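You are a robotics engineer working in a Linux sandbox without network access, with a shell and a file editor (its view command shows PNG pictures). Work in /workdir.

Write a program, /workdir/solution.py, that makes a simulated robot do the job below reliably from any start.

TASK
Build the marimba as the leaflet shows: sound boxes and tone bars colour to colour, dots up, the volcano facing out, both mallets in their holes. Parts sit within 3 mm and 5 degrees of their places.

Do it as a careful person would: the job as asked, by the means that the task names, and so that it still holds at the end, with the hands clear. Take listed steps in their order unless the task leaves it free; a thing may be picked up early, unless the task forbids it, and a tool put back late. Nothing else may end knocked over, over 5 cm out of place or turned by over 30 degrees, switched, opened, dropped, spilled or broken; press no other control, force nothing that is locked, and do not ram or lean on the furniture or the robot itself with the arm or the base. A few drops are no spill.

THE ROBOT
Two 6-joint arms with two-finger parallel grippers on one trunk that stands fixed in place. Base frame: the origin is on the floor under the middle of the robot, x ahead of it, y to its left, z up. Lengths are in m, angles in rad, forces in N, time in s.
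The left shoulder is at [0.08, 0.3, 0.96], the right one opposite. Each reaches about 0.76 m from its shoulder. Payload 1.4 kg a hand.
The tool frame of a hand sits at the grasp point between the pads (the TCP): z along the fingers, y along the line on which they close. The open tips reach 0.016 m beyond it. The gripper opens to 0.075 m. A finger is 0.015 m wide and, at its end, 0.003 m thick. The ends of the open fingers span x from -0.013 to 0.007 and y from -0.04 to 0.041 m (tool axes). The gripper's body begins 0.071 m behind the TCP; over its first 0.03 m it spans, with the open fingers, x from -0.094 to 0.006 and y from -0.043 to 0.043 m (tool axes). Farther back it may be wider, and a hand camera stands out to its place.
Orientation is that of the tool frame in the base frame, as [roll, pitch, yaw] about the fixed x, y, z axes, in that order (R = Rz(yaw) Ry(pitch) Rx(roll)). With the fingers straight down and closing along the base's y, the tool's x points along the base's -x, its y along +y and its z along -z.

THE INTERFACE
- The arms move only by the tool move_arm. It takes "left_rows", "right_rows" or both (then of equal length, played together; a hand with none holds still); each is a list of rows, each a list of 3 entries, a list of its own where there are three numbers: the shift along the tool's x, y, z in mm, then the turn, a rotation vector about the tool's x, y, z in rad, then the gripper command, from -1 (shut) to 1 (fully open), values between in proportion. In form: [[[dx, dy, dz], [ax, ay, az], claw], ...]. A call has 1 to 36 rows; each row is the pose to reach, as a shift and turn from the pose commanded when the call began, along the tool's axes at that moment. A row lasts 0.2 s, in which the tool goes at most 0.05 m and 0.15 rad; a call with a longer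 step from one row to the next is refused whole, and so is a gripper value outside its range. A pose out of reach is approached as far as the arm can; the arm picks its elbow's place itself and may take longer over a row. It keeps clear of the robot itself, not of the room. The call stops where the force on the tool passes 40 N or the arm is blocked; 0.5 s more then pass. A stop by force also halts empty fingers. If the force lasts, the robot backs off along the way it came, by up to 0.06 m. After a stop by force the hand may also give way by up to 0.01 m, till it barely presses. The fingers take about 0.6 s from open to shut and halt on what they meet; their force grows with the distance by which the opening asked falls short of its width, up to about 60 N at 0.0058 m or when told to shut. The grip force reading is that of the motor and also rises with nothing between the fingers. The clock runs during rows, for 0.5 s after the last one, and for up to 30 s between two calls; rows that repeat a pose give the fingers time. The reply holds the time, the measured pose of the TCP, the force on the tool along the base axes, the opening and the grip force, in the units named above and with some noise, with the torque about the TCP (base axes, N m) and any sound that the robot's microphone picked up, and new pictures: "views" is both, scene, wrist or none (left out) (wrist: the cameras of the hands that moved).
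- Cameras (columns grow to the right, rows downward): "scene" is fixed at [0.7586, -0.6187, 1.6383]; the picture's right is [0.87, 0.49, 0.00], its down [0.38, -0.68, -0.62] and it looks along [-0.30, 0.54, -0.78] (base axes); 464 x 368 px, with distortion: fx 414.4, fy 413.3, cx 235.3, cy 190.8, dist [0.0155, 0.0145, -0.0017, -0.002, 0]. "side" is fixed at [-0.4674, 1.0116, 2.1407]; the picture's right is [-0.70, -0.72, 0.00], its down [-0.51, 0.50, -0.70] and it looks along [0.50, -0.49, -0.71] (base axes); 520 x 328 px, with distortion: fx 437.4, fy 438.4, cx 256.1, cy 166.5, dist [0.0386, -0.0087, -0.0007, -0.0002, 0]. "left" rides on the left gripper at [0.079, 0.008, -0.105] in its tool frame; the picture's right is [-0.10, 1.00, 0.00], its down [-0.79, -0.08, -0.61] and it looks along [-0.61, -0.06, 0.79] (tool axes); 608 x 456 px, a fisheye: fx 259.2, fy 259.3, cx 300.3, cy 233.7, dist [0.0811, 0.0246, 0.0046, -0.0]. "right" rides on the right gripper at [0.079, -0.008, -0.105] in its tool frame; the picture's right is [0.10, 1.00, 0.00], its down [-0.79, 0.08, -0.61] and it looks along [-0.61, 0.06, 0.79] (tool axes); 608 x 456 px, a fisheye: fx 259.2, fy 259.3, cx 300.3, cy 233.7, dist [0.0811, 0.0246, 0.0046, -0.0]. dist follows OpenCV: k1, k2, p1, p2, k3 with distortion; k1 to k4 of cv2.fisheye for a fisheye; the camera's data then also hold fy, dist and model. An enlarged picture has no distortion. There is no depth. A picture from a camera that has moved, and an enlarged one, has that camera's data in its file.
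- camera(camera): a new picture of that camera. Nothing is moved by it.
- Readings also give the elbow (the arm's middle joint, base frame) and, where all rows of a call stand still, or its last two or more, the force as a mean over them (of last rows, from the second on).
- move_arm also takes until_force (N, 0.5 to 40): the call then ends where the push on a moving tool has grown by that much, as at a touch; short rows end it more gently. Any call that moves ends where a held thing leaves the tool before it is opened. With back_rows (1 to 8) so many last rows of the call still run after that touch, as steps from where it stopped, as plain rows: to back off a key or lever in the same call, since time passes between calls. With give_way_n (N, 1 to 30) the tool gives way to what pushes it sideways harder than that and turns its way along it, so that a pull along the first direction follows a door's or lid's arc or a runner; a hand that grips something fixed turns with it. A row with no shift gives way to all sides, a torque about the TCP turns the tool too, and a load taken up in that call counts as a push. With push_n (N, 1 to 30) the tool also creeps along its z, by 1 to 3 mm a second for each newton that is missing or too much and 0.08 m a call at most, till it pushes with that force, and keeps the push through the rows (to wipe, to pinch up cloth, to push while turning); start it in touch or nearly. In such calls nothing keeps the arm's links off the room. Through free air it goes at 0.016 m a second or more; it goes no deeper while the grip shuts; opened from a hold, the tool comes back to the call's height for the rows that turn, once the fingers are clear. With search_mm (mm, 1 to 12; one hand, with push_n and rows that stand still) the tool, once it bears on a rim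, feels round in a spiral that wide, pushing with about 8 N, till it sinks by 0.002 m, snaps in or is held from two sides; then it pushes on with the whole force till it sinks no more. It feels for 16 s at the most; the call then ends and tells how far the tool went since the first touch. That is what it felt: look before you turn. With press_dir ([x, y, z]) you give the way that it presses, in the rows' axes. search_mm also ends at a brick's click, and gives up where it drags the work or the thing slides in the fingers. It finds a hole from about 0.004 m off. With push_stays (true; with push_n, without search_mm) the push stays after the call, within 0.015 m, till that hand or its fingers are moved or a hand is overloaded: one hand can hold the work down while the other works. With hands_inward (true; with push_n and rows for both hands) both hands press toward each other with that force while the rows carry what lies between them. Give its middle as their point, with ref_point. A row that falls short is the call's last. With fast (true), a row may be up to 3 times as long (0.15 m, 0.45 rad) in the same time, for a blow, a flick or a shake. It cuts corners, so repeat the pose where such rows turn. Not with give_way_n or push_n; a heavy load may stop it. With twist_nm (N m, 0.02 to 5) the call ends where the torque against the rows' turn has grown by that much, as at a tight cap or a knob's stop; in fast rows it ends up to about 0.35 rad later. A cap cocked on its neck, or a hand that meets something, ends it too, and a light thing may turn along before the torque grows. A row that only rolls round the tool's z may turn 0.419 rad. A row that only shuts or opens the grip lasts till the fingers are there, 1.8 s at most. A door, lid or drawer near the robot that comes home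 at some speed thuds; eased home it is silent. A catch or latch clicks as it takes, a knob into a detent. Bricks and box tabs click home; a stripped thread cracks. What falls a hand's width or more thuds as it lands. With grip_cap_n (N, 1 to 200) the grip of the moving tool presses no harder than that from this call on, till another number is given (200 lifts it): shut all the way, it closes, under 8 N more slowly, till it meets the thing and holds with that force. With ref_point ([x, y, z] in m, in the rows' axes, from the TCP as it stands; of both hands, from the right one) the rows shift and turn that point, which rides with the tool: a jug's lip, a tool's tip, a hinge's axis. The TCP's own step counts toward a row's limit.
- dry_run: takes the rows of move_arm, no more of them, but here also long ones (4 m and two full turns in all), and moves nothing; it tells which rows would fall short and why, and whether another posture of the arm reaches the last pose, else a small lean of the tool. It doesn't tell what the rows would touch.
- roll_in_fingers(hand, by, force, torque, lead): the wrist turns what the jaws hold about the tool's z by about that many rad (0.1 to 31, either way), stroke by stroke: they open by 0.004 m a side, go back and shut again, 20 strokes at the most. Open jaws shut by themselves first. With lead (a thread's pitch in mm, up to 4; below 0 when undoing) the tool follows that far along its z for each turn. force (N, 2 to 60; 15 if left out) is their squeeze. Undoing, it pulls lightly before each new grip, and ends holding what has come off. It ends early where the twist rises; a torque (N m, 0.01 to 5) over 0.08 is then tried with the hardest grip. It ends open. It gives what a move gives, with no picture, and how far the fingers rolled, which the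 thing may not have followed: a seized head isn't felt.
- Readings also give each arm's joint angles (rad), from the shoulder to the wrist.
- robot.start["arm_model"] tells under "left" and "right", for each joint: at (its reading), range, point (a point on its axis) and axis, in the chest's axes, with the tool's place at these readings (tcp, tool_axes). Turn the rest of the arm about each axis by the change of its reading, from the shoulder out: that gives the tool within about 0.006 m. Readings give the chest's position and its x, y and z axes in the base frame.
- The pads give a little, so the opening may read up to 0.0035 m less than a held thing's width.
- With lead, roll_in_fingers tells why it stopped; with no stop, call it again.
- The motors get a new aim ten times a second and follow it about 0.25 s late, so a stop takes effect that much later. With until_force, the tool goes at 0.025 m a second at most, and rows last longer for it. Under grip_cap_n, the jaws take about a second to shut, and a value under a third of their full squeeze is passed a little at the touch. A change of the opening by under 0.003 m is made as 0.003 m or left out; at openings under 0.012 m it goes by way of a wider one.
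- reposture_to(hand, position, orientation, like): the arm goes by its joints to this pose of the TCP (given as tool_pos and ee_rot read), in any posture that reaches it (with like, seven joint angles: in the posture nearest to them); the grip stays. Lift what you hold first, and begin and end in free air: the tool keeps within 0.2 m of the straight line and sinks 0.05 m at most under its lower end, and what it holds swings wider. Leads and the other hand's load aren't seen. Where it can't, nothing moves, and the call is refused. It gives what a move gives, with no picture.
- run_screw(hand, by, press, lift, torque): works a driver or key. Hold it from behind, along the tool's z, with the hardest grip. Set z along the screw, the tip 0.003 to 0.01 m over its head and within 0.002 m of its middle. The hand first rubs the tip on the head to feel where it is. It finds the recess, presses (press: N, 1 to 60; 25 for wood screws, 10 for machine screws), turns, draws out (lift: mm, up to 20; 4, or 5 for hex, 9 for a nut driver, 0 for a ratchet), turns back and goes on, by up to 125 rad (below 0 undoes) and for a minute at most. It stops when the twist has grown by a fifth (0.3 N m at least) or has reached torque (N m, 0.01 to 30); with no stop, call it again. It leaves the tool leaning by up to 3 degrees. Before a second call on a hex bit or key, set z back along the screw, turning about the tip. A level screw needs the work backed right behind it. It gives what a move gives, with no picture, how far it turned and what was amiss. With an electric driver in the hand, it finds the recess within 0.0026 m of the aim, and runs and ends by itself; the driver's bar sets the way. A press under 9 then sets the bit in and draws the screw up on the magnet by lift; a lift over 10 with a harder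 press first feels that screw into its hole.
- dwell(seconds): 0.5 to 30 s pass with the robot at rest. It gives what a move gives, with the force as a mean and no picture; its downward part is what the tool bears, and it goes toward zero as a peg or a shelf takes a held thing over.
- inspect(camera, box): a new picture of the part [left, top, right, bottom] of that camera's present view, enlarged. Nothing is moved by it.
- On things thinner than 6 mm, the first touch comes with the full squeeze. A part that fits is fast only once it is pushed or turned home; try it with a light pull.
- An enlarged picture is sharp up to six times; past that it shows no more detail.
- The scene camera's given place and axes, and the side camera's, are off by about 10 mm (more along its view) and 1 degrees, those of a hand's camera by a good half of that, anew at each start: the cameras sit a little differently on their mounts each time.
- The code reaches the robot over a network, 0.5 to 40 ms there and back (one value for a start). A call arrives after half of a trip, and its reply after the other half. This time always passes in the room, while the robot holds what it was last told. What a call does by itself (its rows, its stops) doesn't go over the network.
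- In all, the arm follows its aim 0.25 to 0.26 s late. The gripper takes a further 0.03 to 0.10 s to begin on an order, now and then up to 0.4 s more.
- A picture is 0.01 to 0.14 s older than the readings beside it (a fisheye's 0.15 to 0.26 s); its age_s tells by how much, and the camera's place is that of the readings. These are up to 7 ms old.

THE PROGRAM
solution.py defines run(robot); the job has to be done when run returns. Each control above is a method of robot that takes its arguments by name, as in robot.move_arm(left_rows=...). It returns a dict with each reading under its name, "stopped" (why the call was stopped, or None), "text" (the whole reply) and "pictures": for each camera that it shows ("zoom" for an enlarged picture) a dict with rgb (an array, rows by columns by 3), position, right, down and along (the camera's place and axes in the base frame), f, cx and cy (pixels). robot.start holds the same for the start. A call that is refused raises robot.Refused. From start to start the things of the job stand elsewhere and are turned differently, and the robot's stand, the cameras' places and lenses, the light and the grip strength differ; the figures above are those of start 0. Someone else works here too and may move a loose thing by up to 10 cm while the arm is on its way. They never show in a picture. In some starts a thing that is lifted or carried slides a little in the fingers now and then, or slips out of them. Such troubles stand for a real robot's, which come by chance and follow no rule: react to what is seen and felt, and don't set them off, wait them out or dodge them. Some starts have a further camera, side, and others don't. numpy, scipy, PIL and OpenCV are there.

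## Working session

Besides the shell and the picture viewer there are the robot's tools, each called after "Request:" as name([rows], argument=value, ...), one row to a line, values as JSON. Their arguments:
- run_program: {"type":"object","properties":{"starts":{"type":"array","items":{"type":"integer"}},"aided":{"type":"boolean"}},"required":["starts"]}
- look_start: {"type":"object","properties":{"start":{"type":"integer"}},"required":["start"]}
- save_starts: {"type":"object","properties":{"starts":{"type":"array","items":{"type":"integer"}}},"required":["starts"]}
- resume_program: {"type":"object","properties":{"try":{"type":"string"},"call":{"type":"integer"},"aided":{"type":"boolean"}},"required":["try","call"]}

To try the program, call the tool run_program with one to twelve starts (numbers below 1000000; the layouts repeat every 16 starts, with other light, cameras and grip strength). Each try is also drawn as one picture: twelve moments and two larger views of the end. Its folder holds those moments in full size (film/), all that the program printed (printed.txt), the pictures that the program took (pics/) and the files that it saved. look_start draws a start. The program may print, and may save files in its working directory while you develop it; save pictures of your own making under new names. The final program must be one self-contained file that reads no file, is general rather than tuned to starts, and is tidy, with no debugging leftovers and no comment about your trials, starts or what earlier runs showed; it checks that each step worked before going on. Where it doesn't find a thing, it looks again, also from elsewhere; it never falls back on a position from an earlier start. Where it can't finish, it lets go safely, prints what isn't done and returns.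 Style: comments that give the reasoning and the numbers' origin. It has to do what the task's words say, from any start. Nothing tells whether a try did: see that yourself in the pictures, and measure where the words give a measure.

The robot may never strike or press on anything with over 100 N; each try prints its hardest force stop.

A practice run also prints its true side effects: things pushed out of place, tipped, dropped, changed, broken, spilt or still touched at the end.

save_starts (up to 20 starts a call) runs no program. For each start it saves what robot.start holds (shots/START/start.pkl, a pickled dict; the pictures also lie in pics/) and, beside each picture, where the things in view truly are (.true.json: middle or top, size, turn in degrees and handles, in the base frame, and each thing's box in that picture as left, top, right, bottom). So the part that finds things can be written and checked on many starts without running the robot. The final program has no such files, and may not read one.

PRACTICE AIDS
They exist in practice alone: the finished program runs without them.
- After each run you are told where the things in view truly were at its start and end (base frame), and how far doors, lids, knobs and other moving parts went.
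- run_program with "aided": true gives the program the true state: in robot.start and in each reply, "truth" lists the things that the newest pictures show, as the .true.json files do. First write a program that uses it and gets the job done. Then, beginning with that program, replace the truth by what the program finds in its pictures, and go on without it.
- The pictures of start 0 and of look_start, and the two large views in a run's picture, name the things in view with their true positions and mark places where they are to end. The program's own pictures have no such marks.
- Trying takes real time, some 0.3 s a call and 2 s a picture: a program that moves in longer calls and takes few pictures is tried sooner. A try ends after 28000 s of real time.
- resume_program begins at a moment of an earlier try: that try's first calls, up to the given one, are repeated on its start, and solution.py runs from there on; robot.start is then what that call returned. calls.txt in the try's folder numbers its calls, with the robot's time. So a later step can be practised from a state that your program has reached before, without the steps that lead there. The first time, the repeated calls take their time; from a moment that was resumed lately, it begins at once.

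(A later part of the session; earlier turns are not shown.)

```bash
cd /workdir && cat src/a_geom.py src/b_shape.py src/c_models.py
```

```text
import collections
import functools
import itertools

import cv2
import numpy as np
from scipy.ndimage import gaussian_filter
from scipy.sparse.csgraph import dijkstra
from scipy.spatial import ConvexHull
from scipy.spatial.transform import Rotation

# ======================================================================================
# Rigid motions
# ======================================================================================

MM = 1e-3
DEG = np.pi / 180
UP = np.array([0.0, 0.0, 1.0])


def turn_about(axis, angle):
    """Rotation matrices about the x, y or z axis (0, 1, 2); angle may be an array."""
    angle = np.asarray(angle, float)
    R = np.zeros(angle.shape + (3, 3))
    i, j = (axis + 1) % 3, (axis + 2) % 3
    R[..., axis, axis] = 1
    R[..., i, i] = R[..., j, j] = np.cos(angle)
    R[..., j, i] = np.sin(angle)
    R[..., i, j] = -np.sin(angle)
    return R


def rx(angle):
    return turn_about(0, angle)


def ry(angle):
    return turn_about(1, angle)


def rz(angle):
    return turn_about(2, angle)


def pose(R=np.eye(3), p=(0, 0, 0)):
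    """4 x 4 poses from rotations and positions; either may be a stack."""
    R, p = np.asarray(R, float), np.asarray(p, float)
    T = np.zeros(np.broadcast_shapes(R.shape[:-2], p.shape[:-1]) + (4, 4))
    T[..., :3, :3], T[..., :3, 3], T[..., 3, 3] = R, p, 1
    return T


def shift(p):
    return pose(p=p)


HALF_TURN = pose(rz(np.pi))


def inv(T):
    Rt = np.swapaxes(T[..., :3, :3], -1, -2)
    return pose(Rt, -(Rt @ T[..., :3, 3:])[..., 0])


def carry(T, points):
    """Points (n, 3) of a body, seen from where the body has the pose or poses T."""
    return np.asarray(points) @ np.swapaxes(T[..., :3, :3], -1, -2) + T[..., None, :3, 3]


def spot(T, point):
    return T[..., :3, :3] @ np.asarray(point, float) + T[..., :3, 3]


def rexp(v):
    return Rotation.from_rotvec(v).as_matrix()


def rlog(R):
    return Rotation.from_matrix(R).as_rotvec()


def norm(v):
    return np.linalg.norm(v, axis=-1)


def unit(v):
    v = np.asarray(v, float)
    return v / np.maximum(norm(v), 1e-12)[..., None]


def gap(A, B):
    """Distance and angle between two poses."""
    return norm(A[:3, 3] - B[:3, 3]), norm(rlog(A[:3, :3].T @ B[:3, :3]))


def blend(A, B, shares):
    """Poses on the straight way from A to B."""
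    shares = np.asarray(shares, float)[..., None]
    turn = rlog(A[:3, :3].T @ B[:3, :3])
    return pose(A[:3, :3] @ rexp(shares * turn), A[:3, 3] + shares * (B[:3, 3] - A[:3, 3]))


def heading(T):
    return np.arctan2(T[1, 0], T[0, 0])


def grid(*axes):
    return np.array(list(itertools.product(*axes)), float)


def leading(flags):
    """How many of the flags are true before the first false one."""
    return int(np.argmin(np.append(flags, False)))
# ======================================================================================
# Shapes: unions of convex pieces, which can be hit by rays and whose edges can be sought
# ======================================================================================

# What a surface is made of, with its red, green and blue in the light that makes the table mid grey,
# before the camera rounds off the highlights. Measured in pictures of the kit.
PAINTS = {
    "red": (245, 50, 41), "orange": (307, 144, 55), "yellow": (289, 244, 74), "green": (74, 182, 83),
    "teal": (56, 190, 195), "blue": (59, 91, 216), "purple": (124, 66, 188), "pink": (311, 145, 212),
    "wood": (178, 120, 68), "dark": (57, 35, 25), "felt": (49, 43, 37), "brass": (130, 75, 22),
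    "bar": (134, 59, 39), "hole": (24, 9, 7), "cream": (239, 208, 141), "stick": (211, 160, 96),
    "head": (65, 49, 39), "robot": (58, 54, 52), "table": (150, 150, 148), "paper": (273, 273, 290),
    "pine": (29, 64, 32), "maroon": (110, 20, 14), "unknown": (150, 130, 110),
}
PAINT = {name: k for k, name in enumerate(PAINTS)}
COLOURS = list(PAINTS)[:8]
EDGE_STEP = 1.5 * MM


def cuboid(xs, ys, zs):
    return grid(xs, ys, zs)


def frustum(*levels):
    """Rectangles (half x, half y, z) round the z axis."""
    return np.vstack([grid((-x, x), (-y, y), (z,)) for x, y, z in levels])


def lathe(x, y, levels, sides=12):
    """Circles (radius, z) round an upright axis, as polygons of the same mean radius."""
    a = (np.arange(sides) + 0.5) * 2 * np.pi / sides
    grow = 2 / (1 + np.cos(np.pi / sides))
    return np.vstack([np.c_[x + r * grow * np.cos(a), y + r * grow * np.sin(a), np.full(sides, z)]
                      for r, z in levels])


def rod(start, end, radius, sides=10):
    along = unit(np.subtract(end, start))
    across = unit(np.cross(along, np.eye(3)[np.abs(along).argmin()]))
    levels = [(radius, 0), (radius, norm(np.subtract(end, start)))]
    return lathe(0, 0, levels, sides) @ [across, np.cross(along, across), along] + start


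class Shape:
    """pieces: (corners in mm, paint[, "round" or "mute"]). Of a round piece only the outline
    and the sharp rims show as edges; a mute piece hides things but its edges aren't sought.
    blocks: the coarser six-sided solids that moves keep clear of; the pieces if left out."""

    def __init__(self, pieces, blocks=None):
        self.corners = [np.asarray(piece[0], float) * MM for piece in pieces]
        self.paints = np.array([PAINT[piece[1]] for piece in pieces])
        planes = [self.faces(corners) for corners in self.corners]
        most = max(map(len, planes))
        padded = np.array([np.vstack([p, np.tile(p[0], (most - len(p), 1))]) for p in planes], np.float32)
        self.normals, self.offsets = padded[..., :3].copy(), padded[..., 3].copy()
        self.centres = np.array([(c.min(0) + c.max(0)) / 2 for c in self.corners], np.float32)
        self.radii = np.array([norm(c - m).max() for c, m in zip(self.corners, self.centres)], np.float32)
        everything = np.vstack(self.corners)
        self.low, self.high = everything.min(0), everything.max(0)
        self.middle, self.radius = (self.low + self.high) / 2, norm(self.high - self.low) / 2
        self.hull = everything[ConvexHull(everything).vertices]
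        self.sample_edges(planes, [piece[2] if len(piece) > 2 else "" for piece in pieces])
        self.sample_skin()
        self.blocks = np.array([c for c in self.corners if len(c) == 8]) if blocks is None else np.array(blocks) * MM
        # The outward normals of the long sides that the shape can lie on: those that its middle is over.
        around = self.faces(self.blocks.reshape(-1, 3))
        heights = -around[:, :3] @ self.middle - around[:, 3]
        below = self.middle + heights[:, None] * around[:, :3]
        self.sides = around[((below @ around[:, :3].T + around[:, 3]).max(1) < 1e-6) & (heights < 0.03), :3]

    @staticmethod
    def faces(corners):
        found = []
        for plane in ConvexHull(corners).equations:
            if not any(np.abs(plane - other).max() < 1e-5 for other in found):
                found.append(plane)
        return np.array(found)

    def sample_edges(self, planes, styles):
        rows = []
        for k, (corners, faces, style) in enumerate(zip(self.corners, planes, styles)):
            if style == "mute":
                continue
            on = np.abs(corners @ faces[:, :3].T + faces[:, 3]) < 1e-6
            for i, j in zip(*np.nonzero(np.triu(on.astype(int) @ on.T >= 2, 1))):
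                first, second = faces[on[i] & on[j], :3][:2]
                length = norm(corners[j] - corners[i])
                count = int(round(length / EDGE_STEP + 0.1))
                soft = style == "round" and first @ second > 0.68
                for share in (np.arange(count) + 0.5) / max(count, 1):
                    rows.append([*(corners[i] + share * (corners[j] - corners[i])),
                                 *(corners[j] - corners[i]) / length, *first, *second, soft, k, i, j, share])
        rows = np.array(rows).reshape(-1, 17)
        outside = rows[:, :3] + 0.2 * MM * unit(rows[:, 6:9] + rows[:, 9:12])
        rows = rows[self.depth_inside(outside) < 0]
        # In random order, so that any leading share of the samples is spread over all the edges.
        rows = rows[np.random.default_rng(0).permutation(len(rows))]
        self.edge_points, self.edge_ways = rows[:, :3], rows[:, 3:6]
        self.edge_faces, self.edge_soft = rows[:, 6:12].reshape(-1, 2, 3), rows[:, 12] > 0
        self.edge_source = rows[:, 13:]

    def sample_skin(self, count=4000):
        """Points spread evenly over the outside, in random order, with their normals and paints."""
        hulls = [ConvexHull(corners) for corners in self.corners]
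        triangles = np.vstack([hull.points[hull.simplices] for hull in hulls])
        normals = np.vstack([hull.equations[:, :3] for hull in hulls])
        paints = np.repeat(self.paints, [len(hull.simplices) for hull in hulls])
        areas = norm(np.cross(triangles[:, 1] - triangles[:, 0], triangles[:, 2] - triangles[:, 0])) / 2
        rng = np.random.default_rng(0)
        chosen = rng.choice(len(areas), count, p=areas / areas.sum())
        points = np.einsum("nk,nkc->nc", rng.dirichlet([1, 1, 1], count), triangles[chosen])
        bare = self.depth_inside(points + 0.03 * MM * normals[chosen]) < 0
        self.skin, self.skin_normals, self.skin_paints = points[bare], normals[chosen[bare]], paints[chosen[bare]]
        self.area = areas.sum() * bare.mean()

    def depth_inside(self, points):
        """How deep each point lies in the shape; below zero outside."""
        return np.max([-(points @ n.T + d).max(1) for n, d in zip(self.normals, self.offsets)], 0)

    def cast(self, origin, rays):
        """For the unit rays that hit: their index, the distance, the piece and the face's normal."""
        origin, rays = origin.astype(np.float32), rays.astype(np.float32)
        towards = self.centres - origin
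        along = rays @ towards.T
        ray, piece = np.nonzero((along ** 2 > (towards ** 2).sum(1) - self.radii ** 2) & (along > -self.radii))
        slope = np.einsum("pkc,pc->pk", self.normals[piece], rays[ray])
        slope[np.abs(slope) < 1e-9] = 1e-9
        reach = -(self.normals @ origin + self.offsets)[piece] / slope
        entries = np.where(slope < 0, reach, -np.inf)
        face, entry = entries.argmax(1), entries.max(1)
        hits = np.nonzero((entry < np.where(slope > 0, reach, np.inf).min(1)) & (entry > 0))[0]
        hits = hits[np.argsort(entry[hits])]
        hits = hits[np.unique(ray[hits], return_index=True)[1]]
        return ray[hits], entry[hits], piece[hits], self.normals[piece[hits], face[hits]]


class Thing:
    """A shape at a pose in the base frame, which is good to about `doubt`."""

    def __init__(self, name, shape, T):
        self.name, self.shape, self.T, self.doubt = name, shape, T, 2 * MM

    def away_from(self, T):
        """How far the point of it that is farthest off lies from where it would be at the pose T."""
        return norm(carry(self.T, self.shape.hull) - carry(T, self.shape.hull)).max(-1)

    @property
    def centre(self):
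        return spot(self.T, self.shape.middle)


def trace(origin, rays, things):
    """What each ray meets first: distance, index of the thing (-1: none), paint, normal."""
    depth, owner = np.full(len(rays), 9.0), np.full(len(rays), -1)
    paint, normal = np.full(len(rays), PAINT["unknown"]), np.tile(UP, (len(rays), 1))
    for k, thing in enumerate(things):
        towards, R = thing.centre - origin, thing.T[:3, :3]
        along = rays @ towards
        near = np.nonzero((along ** 2 > towards @ towards - thing.shape.radius ** 2)
                          & (along > -thing.shape.radius))[0]
        if len(near):
            ray, distance, piece, face = thing.shape.cast((origin - thing.T[:3, 3]) @ R, rays[near] @ R)
            first = distance < depth[near[ray]]
            ray = near[ray[first]]
            depth[ray], owner[ray] = distance[first], k
            paint[ray], normal[ray] = thing.shape.paints[piece[first]], face[first] @ R.T
    return depth, owner, paint, normal


def block_axes(corners):
    """The six face normals and the three edge directions of blocks (n, 8, 3)."""
    c = corners.reshape(-1, 2, 2, 2, 3)
    faces = np.stack([c[:, 0], c[:, 1], c[:, :, 0], c[:, :, 1], c[:, :, :, 0], c[:, :, :, 1]], 1)
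    normals = np.cross(faces[:, :, 1, 1] - faces[:, :, 0, 0], faces[:, :, 1, 0] - faces[:, :, 0, 1])
    return unit(normals), unit((faces[:, 1::2] - faces[:, ::2]).sum((2, 3)))


def clearance(moving, fixed, enough, pads=0.0):
    """For each of several placings (p, n, 8, 3) of some blocks, their least distance from the fixed
    blocks (m, 8, 3), or (p, m, 8, 3) if those differ too, less each moving block's pad. It is the
    widest gap along any separating axis: below zero in an overlap, and never more than `enough`."""
    moving, fixed = np.asarray(moving, np.float32), np.asarray(fixed, np.float32)
    pads, least = np.broadcast_to(pads, moving.shape[1]), np.full(len(moving), float(enough))
    low, high = moving.min(2) - (pads + enough)[:, None], moving.max(2) + (pads + enough)[:, None]
    if fixed.ndim == 3 and len(moving):
        fixed = fixed[((fixed.max(1) > low.min((0, 1))) & (fixed.min(1) < high.max((0, 1)))).all(1)]
    near, bottom, top = True, fixed.min(-2)[..., None, :, :], fixed.max(-2)[..., None, :, :]
    for axis in range(3):
        near = near & (low[..., axis, None] < top[..., axis]) & (high[..., axis, None] > bottom[..., axis])
    pairs = np.array(np.nonzero(near))
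    for start in range(0, pairs.shape[1], 4000):
        placing, own, other = pairs[:, start:start + 4000]
        first, second = moving[placing, own], fixed[other] if fixed.ndim == 3 else fixed[placing, other]
        (normals_1, edges_1), (normals_2, edges_2) = block_axes(first), block_axes(second)
        crossed = unit(np.cross(edges_1[:, :, None], edges_2[:, None]).reshape(-1, 9, 3) + [0, 0, 1e-6])
        axes = np.swapaxes(np.concatenate([normals_1, normals_2, crossed], 1), 1, 2).astype(np.float32)
        first, second = first @ axes, second @ axes
        gaps = np.maximum(first.min(1) - second.max(1), second.min(1) - first.max(1)).max(1)
        np.minimum.at(least, placing, gaps - pads[own])
    return least


def blocks_at(blocks, T):
    """Blocks (n, 8, 3) of a body at one pose or several."""
    return carry(T, blocks.reshape(-1, 3)).reshape(T.shape[:-2] + blocks.shape)
# ======================================================================================
# The kit, the furniture and the robot's own links, in mm, as measured in pictures of them
# ======================================================================================

TABLE_TOP = 0.74
DECK, RAIL, PIN_TOP, SILL = 117.0, 142.5, 161.0, 73.0
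FINGER_TIP, MALLET_FOOT = 12.0, 29.0


def slot_x(k):
    """Where note k (0: red) sits along the frame: red at the tall wall, pink at the mallets' block."""
    return (k - 3.5) * 46


def bar_length(k):
    return 190 - 9 * k


def box_length(k):
    return 120 - 7 * k


def rail_y(x):
    """The rails run under the bars' nodes, which lie 0.224 of a bar's length from its ends."""
    return 0.276 * bar_length(x / 46 + 3.5)


def slotted(ends, middles, half_x, half_y, zs):
    """The webs of a plate between a row of slots."""
    xs = [ends[0]] + [x + side * half_x for x in middles for side in (-1, 1)] + [ends[1]]
    return [(cuboid(span, (-half_y, half_y), zs), "wood") for span in zip(xs[::2], xs[1::2])]


def disc(x, y, z, radius, paint):
    return lathe(x, y, [(radius, z), (radius, z + 0.1)], 14), paint, "round"


def frame_shape():
    """x runs from the tall wall to the block; the panel's guides are on the -y side."""
    wall, deck_z = cuboid((-219, -201), (-84.5, 84.5), (0, RAIL)), (DECK - 9.5, DECK)
    pieces = [(wall, "dark"), (cuboid((-92, 92), (-89.4, -70), (SILL - 7, SILL)), "dark")]
    pieces += [(cuboid((200, 241.5), (-70, 70), zs), "dark") for zs in ((83, DECK), (0, 27.5))]
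    pieces += slotted((-201, 200), slot_x(np.arange(8)), 14.7, 18.7, deck_z)
    blocks = [wall, pieces[1][0], cuboid((200, 241.5), (-70, 70), (0, DECK)), cuboid((-201, 200), (-70, 70), deck_z)]
    for s in (-1, 1):
        rail = np.array([(x, s * rail_y(x) + dy, z) for x in (-201, 200) for dy in (-5.3, 5.3) for z in (DECK, RAIL)])
        felt = np.c_[rail[:, :2], np.tile([RAIL, RAIL + 0.05], 4)]
        stretcher = cuboid((-201, 200), (s * 50, s * 66), (8, 24))
        pieces += [(rail, "wood"), (felt, "felt"), (stretcher, "dark"), disc(222, s * 32, DECK, 4.8, "hole"),
                   (cuboid((-201, 200), (s * 18.7, s * 70), deck_z), "wood"),
                   (cuboid((200, 241.5), (s * 52, s * 70), (27.5, 83)), "dark"),
                   (cuboid((s * 81.7, s * 92), (-89.4, -70), (SILL, DECK)), "dark")]
        pieces += [(cuboid((s * 68.3, s * 81.7), ys, (SILL, DECK)), "dark") for ys in ((-89.4, -86), (-76.6, -70))]
        blocks += [rail, stretcher, cuboid((s * 68, s * 92), (-89.4, -70), (SILL, DECK))]
        for x in slot_x(np.arange(8)):
            y = s * rail_y(x)
            pieces.append((lathe(x, y, [(2.3, RAIL), (2.3, PIN_TOP - 4), (1.2, PIN_TOP - 0.5)], 8), "brass", "round"))
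            blocks.append(cuboid((x - 2.5, x + 2.5), (y - 2.5, y + 2.5), (RAIL, PIN_TOP)))
    return Shape(pieces, blocks)


def rack_shape():
    pieces = [(cuboid((-240, 240), (-36, 36), (0, 6)), "wood")]
    pieces += slotted((-240, 240), (np.arange(8) - 3.5) * 50, 15.8, 19.9, (39, 49))
    for s in (-1, 1):
        pieces += [(cuboid((-240, 240), (s * 19.9, s * 30), (6, 49)), "wood"), disc(s * 222, 0, 49, 4.9, "hole")]
    return Shape(pieces, [pieces[0][0], cuboid((-240, 240), (-30, 30), (0, 49))])


def bar_shape(k):
    """The origin is in the middle, the dot on the +z side."""
    half = bar_length(k) / 2
    holes = [disc(0, s * rail_y(slot_x(k)), z, 3.5, "hole") for s in (-1, 1) for z in (6, -6.1)]
    return Shape([(cuboid((-15, 15), (-half, half), (-6, 6)), "bar"), disc(0, 0, 6, 10.7, COLOURS[k])] + holes)


def box_shape(k):
    """The origin is in the middle, the collar and the mouth at the +z end."""
    top, colour = box_length(k) / 2, COLOURS[k]
    collar = frustum((15, 23, top - 20), (15, 23, top))
    body = frustum((2.3, 3.3, -top), (14, 18.4, 20 - top), (14, 18.4, top - 20))
    band, mouth = frustum((14.1, 18.5, top - 48), (14.1, 18.5, top - 36)), frustum((10.6, 14.8, top), (10.6, 14.8, top + 0.1))
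    return Shape([(collar, colour), (body, "wood"), (band, colour), (mouth, "hole")], [collar, body[4:], body[:8]])


def panel_pieces(middle=0):
    """The picture is on the -y side; middle is the height of the panel's middle."""
    def painted(outline, paint, style=""):
        return [(x, y, z + middle) for x, z in outline for y in (-4.1, -4)], paint, style

    return [(cuboid((-80, 80), (-4, 4), (middle - 31, middle + 31)), "cream"),
            painted(grid((-78, 78), (-24, -14.5)), "maroon"),
            painted([(-46.5, -11.5), (-12, 20.5), (-2.5, 20.5), (31.5, -11.5)], "pine"),
            painted([(7.5, -11.5), (28.5, 8), (49.5, -11.5)], "pine"),
            painted(lathe(41, 17.5, [(6, 0)])[:, :2], "red", "round")]


def stand_pieces():
    return [(cuboid((-49.5, 49.5), ys, zs), "wood")
            for ys, zs in (((-25, 25), (0, 6)), ((-17.3, -4.8), (6, 24.6)), ((4.8, 17.3), (6, 24.6)))]


def mallet_shape():
    """The origin is at the foot of the stick."""
    head = lathe(0, 0, [(8.5, 172), (12.8, 177), (12.8, 191), (7.5, 196)], 16)
    return Shape([(lathe(0, 0, [(3.9, 0), (3.9, 172)]), "stick", "round"), (head, "head", "round")],
                 [cuboid((-4, 4), (-4, 4), (0, 172)), cuboid((-12.5, 12.5), (-12.5, 12.5), (172, 196))])


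def finger_shape(side):
    """Cross-sections (xs, ys, z) in the tool's frame with the jaws shut. What the hand's camera
    can't see of a finger, its broad root, is only in the blocks, and so is some reserve."""
    def wedges(sections):
        rings = [grid(xs, ys, (z,)) * [1, side, 1] for xs, ys, z in sections]
        return [np.vstack(pair) for pair in zip(rings, rings[1:])]

    seen = wedges([((-4.6, 6), (-0.5, 3), FINGER_TIP), ((-28.7, 6), (0.9, 6.9), -12), ((-62, 6), (3, 23), -51),
                   ((-62, 6), (3.7, 25), -64)])
    blocks = wedges([((-5, 6.5), (0, 3.2), FINGER_TIP + 0.5), ((-30, 6.5), (0, 7.2), -12), ((-50, 6.5), (1, 16), -33),
                     ((-97, 6.5), (2, 23), -48), ((-97, 6.5), (3, 27), -66)])
    return Shape([(piece, "robot") for piece in seen], blocks)


def link_shape(*cuboids):
    return Shape([(cuboid(*spans), "robot", "mute") for spans in cuboids])


def seat(x, y, z):
    return shift(MM * np.array([x, y, z], float))


FRAME, RACK = frame_shape(), rack_shape()
BARS, BOXES = [bar_shape(k) for k in range(8)], [box_shape(k) for k in range(8)]
PANEL, MALLET = Shape(panel_pieces(), [panel_pieces()[0][0]]), mallet_shape()
STAND, STANDING_PANEL, IN_STAND = Shape(stand_pieces()), Shape(stand_pieces() + panel_pieces(41)), seat(0, 0, 41)
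LEAFLET = Shape([([(x, y + dy, z) for x in (-210, 210) for y, z in ((0, 0), (149, 265)) for dy in (0, 2)], "paper")],
                [[(x, y, z) for x in (-210, 210) for z, ys in ((0, (-1, 180)), (265, (148, 180))) for y in ys]])
TABLE = Shape([(cuboid((0, 720), (-800, 800), (-30, 0)), "table", "mute")])
FINGERS = [finger_shape(side) for side in (-1, 1)]
# The hand is its plate, its round motor (two crossed blocks), the camera and the camera's stalk.
HAND = link_shape(((-94, 6), (-43, 43), (-87, -64)), ((-73, -15), (-18, 18), (-200, -87)),
                  ((-62, -26), (-29, 29), (-200, -87)), ((-85, -72), (-17, 17), (-109, -87)),
                  ((73, 101), (-22, 22), (-133, -103)), ((-15, 73), (-8, 8), (-124, -112)))
WRIST = link_shape(((-30, 30), (-36, 36), (44, 104)), ((30, 100), (-28, 28), (-28, 28)), ((0, 70), (-32, 32), (20, 74)))
FOREARM_LINK = link_shape(((-34, 34), (-38, 38), (-34, 34)), ((-90, -30), (-28, 28), (0, 230)))
UPPER_LINK = link_shape(((-30, 30), (-36, 36), (125, 264)))
TRUNK = link_shape(((-81, 162), (-433, 433), (805, 858)), ((-80, -20), (-30, 30), (858, 1500)),
                   ((20, 115), (255, 345), (858, 995)), ((20, 115), (-345, -255), (858, 995)))
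```

```bash
cd /workdir && cat src/e_arm.py
```

```text
# ======================================================================================
# The arms: kinematics, a model of their errors, and moves that allow for joint friction
# ======================================================================================

# Link lengths and joint ranges (less a reserve for the friction allowance) from the robot's arm_model.
UPPER_ARM, FOREARM, ELBOW_KINK = 0.264, np.hypot(0.245, 0.06), np.arctan2(0.06, 0.245)
WRIST_LINK, WRIST_TO_TCP = 0.074, np.array([0.044, 0, 0.1663])
FINGERS_DOWN = np.diag([-1.0, 1.0, -1.0])
LOWEST = np.array([-1.7, -1.45, 0.46, -1.49, 0.27, -2.01])
HIGHEST = np.array([1.7, 1.98, 2.75, 1.49, 2.87, 2.01])
FULL_OPENING = 0.075

# How far each joint stays behind its aim (friction over stiffness), and each link behind its motor.
FRICTION, FRICTION_BY_LOAD = np.array([0.007, 0.011, 0.019, 0.023, 0.016, 0.014]), np.array([0, 0.0018, 0, 0, 0, 0])
DROOP = np.array([0, 0.0004, 0.0006, 0, 0, 0])
BACKLASH = np.array([0.0028, 0.0011, 0.0007, 0.0015, 0.0024, 0.0026])
# Friction at rest is a third higher than in motion, which makes for a least step of each joint.
LEAST_STEP, JOINT_SETS = np.array([0.003, 0.012, 0.011, 0.007, 0.004, 0.006]), grid(*[(0, 1)] * 6)
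MOST_STRAIN = np.array([0.1, 0.1, 0.1, 0.25, 0.25, 0.2])

# The unknowns of an arm and their spread: the pose of its base, the joints' zeros, their sag
# per N m, the backlash, the camera's seat, and a remainder that changes as the joints move.
BASE, ZERO, SAG, LASH, SEAT, REST = (slice(k, k + 6) for k in range(0, 36, 6))
USUAL_ERRORS = np.concatenate([[0, 0, -0.002, 0, -0.013, 0], [0, 0, 0.007, 0, 0, 0], [0, 0.001, 0.0007, 0.005, 0.002, 0],
                               BACKLASH, [0.001, 0.0024, -0.0028, 0, 0, 0], np.zeros(6)])
ERROR_SPREAD = np.concatenate([[0.02, 0.02, 0.003, 0.007, 0.009, 0.015], [0.01, 0.009, 0.01, 0.033, 0.025, 0.03],
                               [1e-6, 0.0007, 0.0012, 0.004, 0.004, 0.002], [0.0004] * 6,
                               [0.004, 0.004, 0.009, 0.008, 0.008, 0.008], [0.0008] * 3 + [0.0015] * 3])


def chain(side, q):
    """A point on each joint's axis, the axes and the tool's pose. side: 1 right, -1 left."""
    q = np.asarray(q, float)
    pan = rz(side * q[..., 0])
    foot = np.broadcast_to([0.06, -0.3 * side, 0.96], q.shape[:-1] + (3,))
    shoulder = foot + 0.02 * pan[..., 0]
    elbow = shoulder + UPPER_ARM * (pan @ ry(q[..., 1]))[..., 2]
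    wrist = elbow + FOREARM * (pan @ ry(q[..., 1] + q[..., 2] - ELBOW_KINK))[..., 2]
    link = pan @ ry(q[..., 1:4].sum(-1) - np.pi)
    knuckle = wrist - WRIST_LINK * link[..., 2]
    R = link @ rx(side * (np.pi / 2 - q[..., 4])) @ rz(-side * q[..., 5]) @ FINGERS_DOWN
    axes = [side * pan[..., 2], pan[..., 1], pan[..., 1], pan[..., 1], -side * link[..., 0], side * R[..., 2]]
    return (np.stack([foot, shoulder, elbow, wrist, knuckle, knuckle], -2), np.stack(axes, -2),
            pose(R, knuckle + R @ WRIST_TO_TCP))


def joints_for(side, T):
    """The joint angles for tool poses, elbow up. Out of reach the elbow comes out straight."""
    R = T[..., :3, :3]
    knuckle = T[..., :3, 3] - R @ WRIST_TO_TCP - [0.06, -0.3 * side, 0.96]
    pan = np.arctan2(knuckle[..., 1], knuckle[..., 0])
    M = rz(-pan) @ R @ FINGERS_DOWN
    pitch = np.arctan2(M[..., 0, 2], M[..., 2, 2])
    out = norm(knuckle[..., :2]) - 0.02 + WRIST_LINK * np.sin(pitch)
    high = knuckle[..., 2] + WRIST_LINK * np.cos(pitch)
    bend = np.arccos(np.clip((out ** 2 + high ** 2 - UPPER_ARM ** 2 - FOREARM ** 2) / (2 * UPPER_ARM * FOREARM), -1, 1))
    lean = np.arctan2(out, high) - np.arctan2(FOREARM * np.sin(bend), UPPER_ARM + FOREARM * np.cos(bend))
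    return np.stack([side * pan, lean, bend + ELBOW_KINK, pitch + np.pi - lean - bend - ELBOW_KINK,
                     np.pi / 2 + side * np.arcsin(np.clip(M[..., 1, 2], -1, 1)),
                     -side * np.arctan2(M[..., 1, 0], M[..., 1, 1])], -1)


def weight_on_joints(side, q):
    """Torques of gravity (N m), for rough link masses: they only scale the sag."""
    points, axes, tool = chain(side, q)
    centres = np.concatenate([(points[..., 1:5, :] + points[..., 2:, :]) / 2,
                              spot(tool, (-0.035, 0, -0.1))[..., None, :]], -2)
    pulls = np.array([12.8, 9.8, 4.4, 3.9, 6.9]) * (np.arange(5) >= np.arange(6)[:, None] - 1)
    levers = pulls @ centres - pulls.sum(1)[:, None] * points
    return (np.cross(levers, -UP) * axes).sum(-1)


LINKS = FINGERS + [HAND, WRIST, FOREARM_LINK, UPPER_LINK]


def hand_poses(tool, opening):
    half = np.multiply.outer(opening, (0, 0.5, 0))
    return [tool @ shift(-half), tool @ shift(half), tool]


def link_poses(side, q, opening):
    points, _, tool = chain(side, q)
    pan, pitches = rz(side * q[..., 0]), np.cumsum(q[..., 1:4], -1)
    return [*hand_poses(tool, opening),
            pose(pan @ ry(pitches[..., 2] - np.pi), points[..., 4, :]),
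            pose(pan @ ry(pitches[..., 1]), points[..., 2, :]), pose(pan @ ry(pitches[..., 0]), points[..., 1, :])]


def twist_pose(twist):
    return pose(rexp(twist[3:]), twist[:3])


def twist_between(A, B):
    """Shift and turn, in the base's axes, that take pose A to pose B."""
    return np.concatenate([B[:3, 3] - A[:3, 3], rlog(B[:3, :3] @ A[:3, :3].T)])


def read_pose(reply, name):
    return pose(Rotation.from_euler("xyz", reply[name + "_ee_rot"]).as_matrix(), reply[name + "_tool_pos"])


class Setback(Exception):
    """A step didn't go as planned; the message says how."""


class Arm:
    """Joint angles called q are those that the links truly have; `motors` are those read."""

    def __init__(self, robot, name):
        self.robot, self.name, self.side = robot, name, 1 if name == "right" else -1
        self.errors, self.doubt = USUAL_ERRORS.copy(), np.diag(ERROR_SPREAD ** 2)
        self.mount = inv(read_pose(robot.start, name)) @ camera_pose(robot.start["pictures"][name])
        self.held, self.hold, self.last_seen, self.gain = None, None, np.zeros(6), None
        self.lash, self.push, self.motors = np.zeros(6), np.zeros(6), None
        self.read(robot.start)
        self.aim, self.opening = self.motors.copy(), min(self.width, FULL_OPENING)

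    def read(self, reply):
        """The angles come rounded to 0.001 rad; the finer reading of the TCP's place refines them."""
        motors = np.array(reply[self.name + "_joint angles"])[[0, 1, 3, 4, 5, 6]]
        points, axes, tool = chain(self.side, motors)
        slope = np.cross(axes, tool[:3, 3] - points)
        motors += slope @ np.linalg.solve(slope.T @ slope + 0.03 * np.eye(3), reply[self.name + "_tool_pos"] - tool[:3, 3])
        if self.motors is not None:
            self.lash = np.clip(self.lash + (motors - self.motors) / BACKLASH, -1, 1)
        self.motors, self.width = motors, reply[self.name + "_width"]
        self.carry_along()

    def carry_along(self):
        if self.held:
            self.held.T = self.tool @ self.hold

    # ---- where the links truly are

    def base(self, errors):
        foot = shift((0.06, -0.3 * self.side, 0.96))
        return foot @ twist_pose(errors[BASE]) @ inv(foot)

    def give(self, q, lash, errors):
        return errors[ZERO] + errors[REST] + errors[SAG] * weight_on_joints(self.side, q) - errors[LASH] * lash

    @property
    def q(self):
        return self.motors + self.give(self.motors, self.lash, self.errors)

    @property
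    def tool(self):
        return self.tool_at(self.q)

    @property
    def lens(self):
        """The camera's pose in the tool's frame."""
        return self.mount @ twist_pose(self.errors[SEAT])

    @property
    def lowest(self):
        return np.maximum(LOWEST + self.errors[ZERO], LOWEST - [1, 1, 0, 1, 1, 1])

    @property
    def highest(self):
        return HIGHEST + self.errors[ZERO]

    @property
    def load(self):
        return self.held and (self.held.shape, self.hold)

    def tool_at(self, q):
        return self.base(self.errors) @ chain(self.side, q)[2]

    def solve(self, T):
        """Joint angles for true tool poses, and how far (rad) they keep inside the joints' ranges."""
        q = joints_for(self.side, inv(self.base(self.errors)) @ T)
        return q, np.minimum(q - self.lowest, self.highest - q).min(-1)

    def links(self, q, opening):
        base = self.base(self.errors)
        return [Thing("robot", shape, base @ T) for shape, T in zip(LINKS, link_poses(self.side, q, opening))]

    def expect(self, view, on_hand=False):
        """The freedom of a view of this arm's camera: against the room, or else against the hand."""
        motors, lash, _ = view.postures[self.name]
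        keeps = np.ones(36)
        keeps[REST] = np.exp(-norm(motors - self.last_seen) / 0.15)
        self.errors, self.last_seen = self.errors * keeps, motors
        self.doubt = self.doubt * np.outer(keeps, keeps) + np.diag((1 - keeps ** 2) * ERROR_SPREAD ** 2)

        def camera(errors):
            own = self.errors if on_hand else errors
            tool = self.base(own) @ chain(self.side, motors + self.give(motors, lash, own))[2]
            return tool @ self.mount @ twist_pose(errors[SEAT])

        now = camera(self.errors)
        slope = np.transpose([twist_between(now, camera(self.errors + 1e-5 * change)) for change in np.eye(36)]) / 1e-5
        basis = np.linalg.cholesky(slope @ self.doubt @ slope.T + np.diag([0.0002] * 3 + [0.0006] * 3) ** 2)
        self.gain = self.doubt @ slope.T @ np.linalg.inv(basis).T
        return basis

    def learn(self, moved, covariance):
        """Kalman's update, from how a fit moved the view within the freedom that expect gave."""
        self.errors = self.errors + self.gain @ moved
        self.doubt = self.doubt - self.gain @ (np.eye(6) - covariance) @ self.gain.T

    # ---- moving

    def send(self, aims, opening=None, **options):
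        """Play the motors' aims as rows, split where a row or a call would be too long.
        The jaws change only after a third of the way, when they have left the last tight place."""
        poses, last, before = [], self.aim, self.opening
        self.opening = before if opening is None else float(np.clip(opening, 0, FULL_OPENING))
        for aim in aims:
            far, turn = gap(*chain(self.side, [last, aim])[2])
            parts = int(max(far / 0.046, turn / 0.14)) + 1
            poses += [last + (aim - last) * (k + 1) / parts for k in range(parts)]
            last = aim
        claws = [2 * (before if k < len(poses) // 3 else self.opening) / FULL_OPENING - 1 for k in range(len(poses))]
        while poses:
            steps = inv(chain(self.side, self.aim)[2]) @ chain(self.side, poses[:36])[2]
            turns = rlog(steps[:, :3, :3])
            count = leading(norm(turns) < 2.9)
            rows = [[(step[:3, 3] / MM).tolist(), turn.tolist(), claw] for step, turn, claw in zip(steps[:count], turns, claws)]
            reply = self.robot.move_arm(**{self.name + "_rows": rows}, **options)
            self.aim, poses, claws = poses[count - 1], poses[count:], claws[count:]
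            self.read(reply)
            if reply["stopped"]:
                self.start_afresh()
                raise Setback(f"the {self.name} arm was stopped: {reply['stopped']}")
        return reply

    def start_afresh(self):
        """Rows count from the last commanded pose, which a stop leaves unknown; so command the present one."""
        self.aim, self.push, tool = self.motors, np.zeros(6), chain(self.side, self.motors)[2]
        try:
            self.read(self.robot.reposture_to(hand=self.name, position=tool[:3, 3].tolist(), like=np.insert(self.aim, 2, 0).tolist(),
                                              orientation=Rotation.from_matrix(tool[:3, :3]).as_euler("xyz").tolist()))
        except self.robot.Refused:
            pass

    def grip(self, opening):
        """The motors are let off meanwhile, so that the fingers can centre on what they meet."""
        return self.send([self.motors] * 2, opening)

    def aim_for(self, q, push, share):
        weight = weight_on_joints(self.side, q)
        return (q - self.give(q, push, self.errors) - DROOP * weight
                + share * (FRICTION + FRICTION_BY_LOAD * np.abs(weight)) * push)

    def follow(self, path, opening=None, rest=1, **options):
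        """Go through the joint angles of path, one a row. Each motor is aimed beyond its goal by most
        of its friction, the way it is going, so that it arrives just short and needn't turn back."""
        aims, last, aim = [], self.q, self.motors
        travel = np.zeros(6)
        for q in path:
            moving = np.abs(q - last) > LEAST_STEP / 3
            way = np.where(moving | (np.sign(q - last) == self.push), np.sign(q - last), 0)
            travel = np.where(way * travel < 0, 0, travel) + np.abs(way) * (q - last)
            aim = np.where(way, self.aim_for(q, way, 0.95), aim)
            self.push, last = np.where(way, way, self.push), np.where(way, q, last)
            aims.append(aim)
        reply = self.send(aims + [aim] * rest, opening, **options)
        self.lash = np.where(np.abs(travel) > 0.02, np.sign(travel), self.lash)
        self.carry_along()
        return reply

    def glide(self, goal, step=0.008, **options):
        """Go straight to a pose of the tool, ever slower at the end, or the joints would overshoot and stick."""
        far, turn = gap(self.tool, goal)
        far, left = max(far, 0.15 * turn, 2 * MM), np.append(0, np.cumsum(np.minimum(MM * 2.0 ** np.arange(99), step)))
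        left = left[:np.searchsorted(left, far) + 1]
        q, margin = self.solve(blend(self.tool, goal, 1 - left[-2::-1] / left[-1]))
        if margin.min() < -0.04:
            raise Setback(f"the {self.name} arm doesn't reach that far")
        return self.follow(q, **options)

    def settle(self, goal, points, within, loose=None, tries=3):
        """Bring some points of the tool's frame to where they are at the pose `goal`; gives the miss. A joint
        sticks until it is asked for a least step, so only those are moved that are worth it, and one that
        stayed stuck is pushed harder. A miss along `loose` (a direction) doesn't count."""
        weights, share = np.eye(3) - (0 if loose is None else np.outer(loose, loose)), np.ones(6)
        while True:
            joints, axes, tool = chain(self.side, self.q)
            slope = np.cross(axes, carry(tool, points)[:, None] - joints) @ weights / np.sqrt(len(points))
            slope = np.vstack([np.hstack(slope).T, 0.02 * axes.T])
            misses = (carry(goal, points) - carry(self.tool, points)) @ weights
            wanted = np.append(misses / np.sqrt(len(points)), 0.02 * twist_between(self.tool, goal)[3:])
            steps = np.linalg.pinv(slope * JOINT_SETS[:, None]) @ wanted * JOINT_SETS
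            scatter = np.maximum(0.35 * LEAST_STEP, LEAST_STEP - np.abs(steps)) * JOINT_SETS * norm(slope.T)
            step = steps[(norm(steps @ slope.T - wanted) ** 2 + norm(scatter) ** 2 + norm(steps * LEVERS / 8) ** 2).argmin()]
            if not tries or not step.any() or norm(misses).max() < within:
                return norm(misses).max()
            before, self.push, tries = self.motors, np.sign(step), tries - 1
            self.send([np.where(step, self.aim_for(self.q + part * step, self.push, share), before) for part in (0, 0.5, 1)])
            share = np.where(np.abs(self.motors - before) < 0.25 * np.abs(step), share + 0.17, 1)

    def haul(self, goal, step=0.01):
        """Drag something along. The joints give under the load, so each aim is put on by what the last fell short."""
        extra, count = np.zeros(6), int(gap(self.tool, goal)[0] / step) + 1
        for q in self.solve(blend(self.tool, goal, np.minimum(np.arange(1, count + 3) / count, 1)))[0]:
            reply = self.follow(np.linspace(self.q + extra, q + extra, 4)[1:])
            extra = np.clip(extra + 0.8 * (q - self.q), -MOST_STRAIN, MOST_STRAIN)
            TRACE('haul', (q - self.q) * 1000, extra * 1000, reply[self.name + '_force'], reply[self.name + '_moment'])
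```

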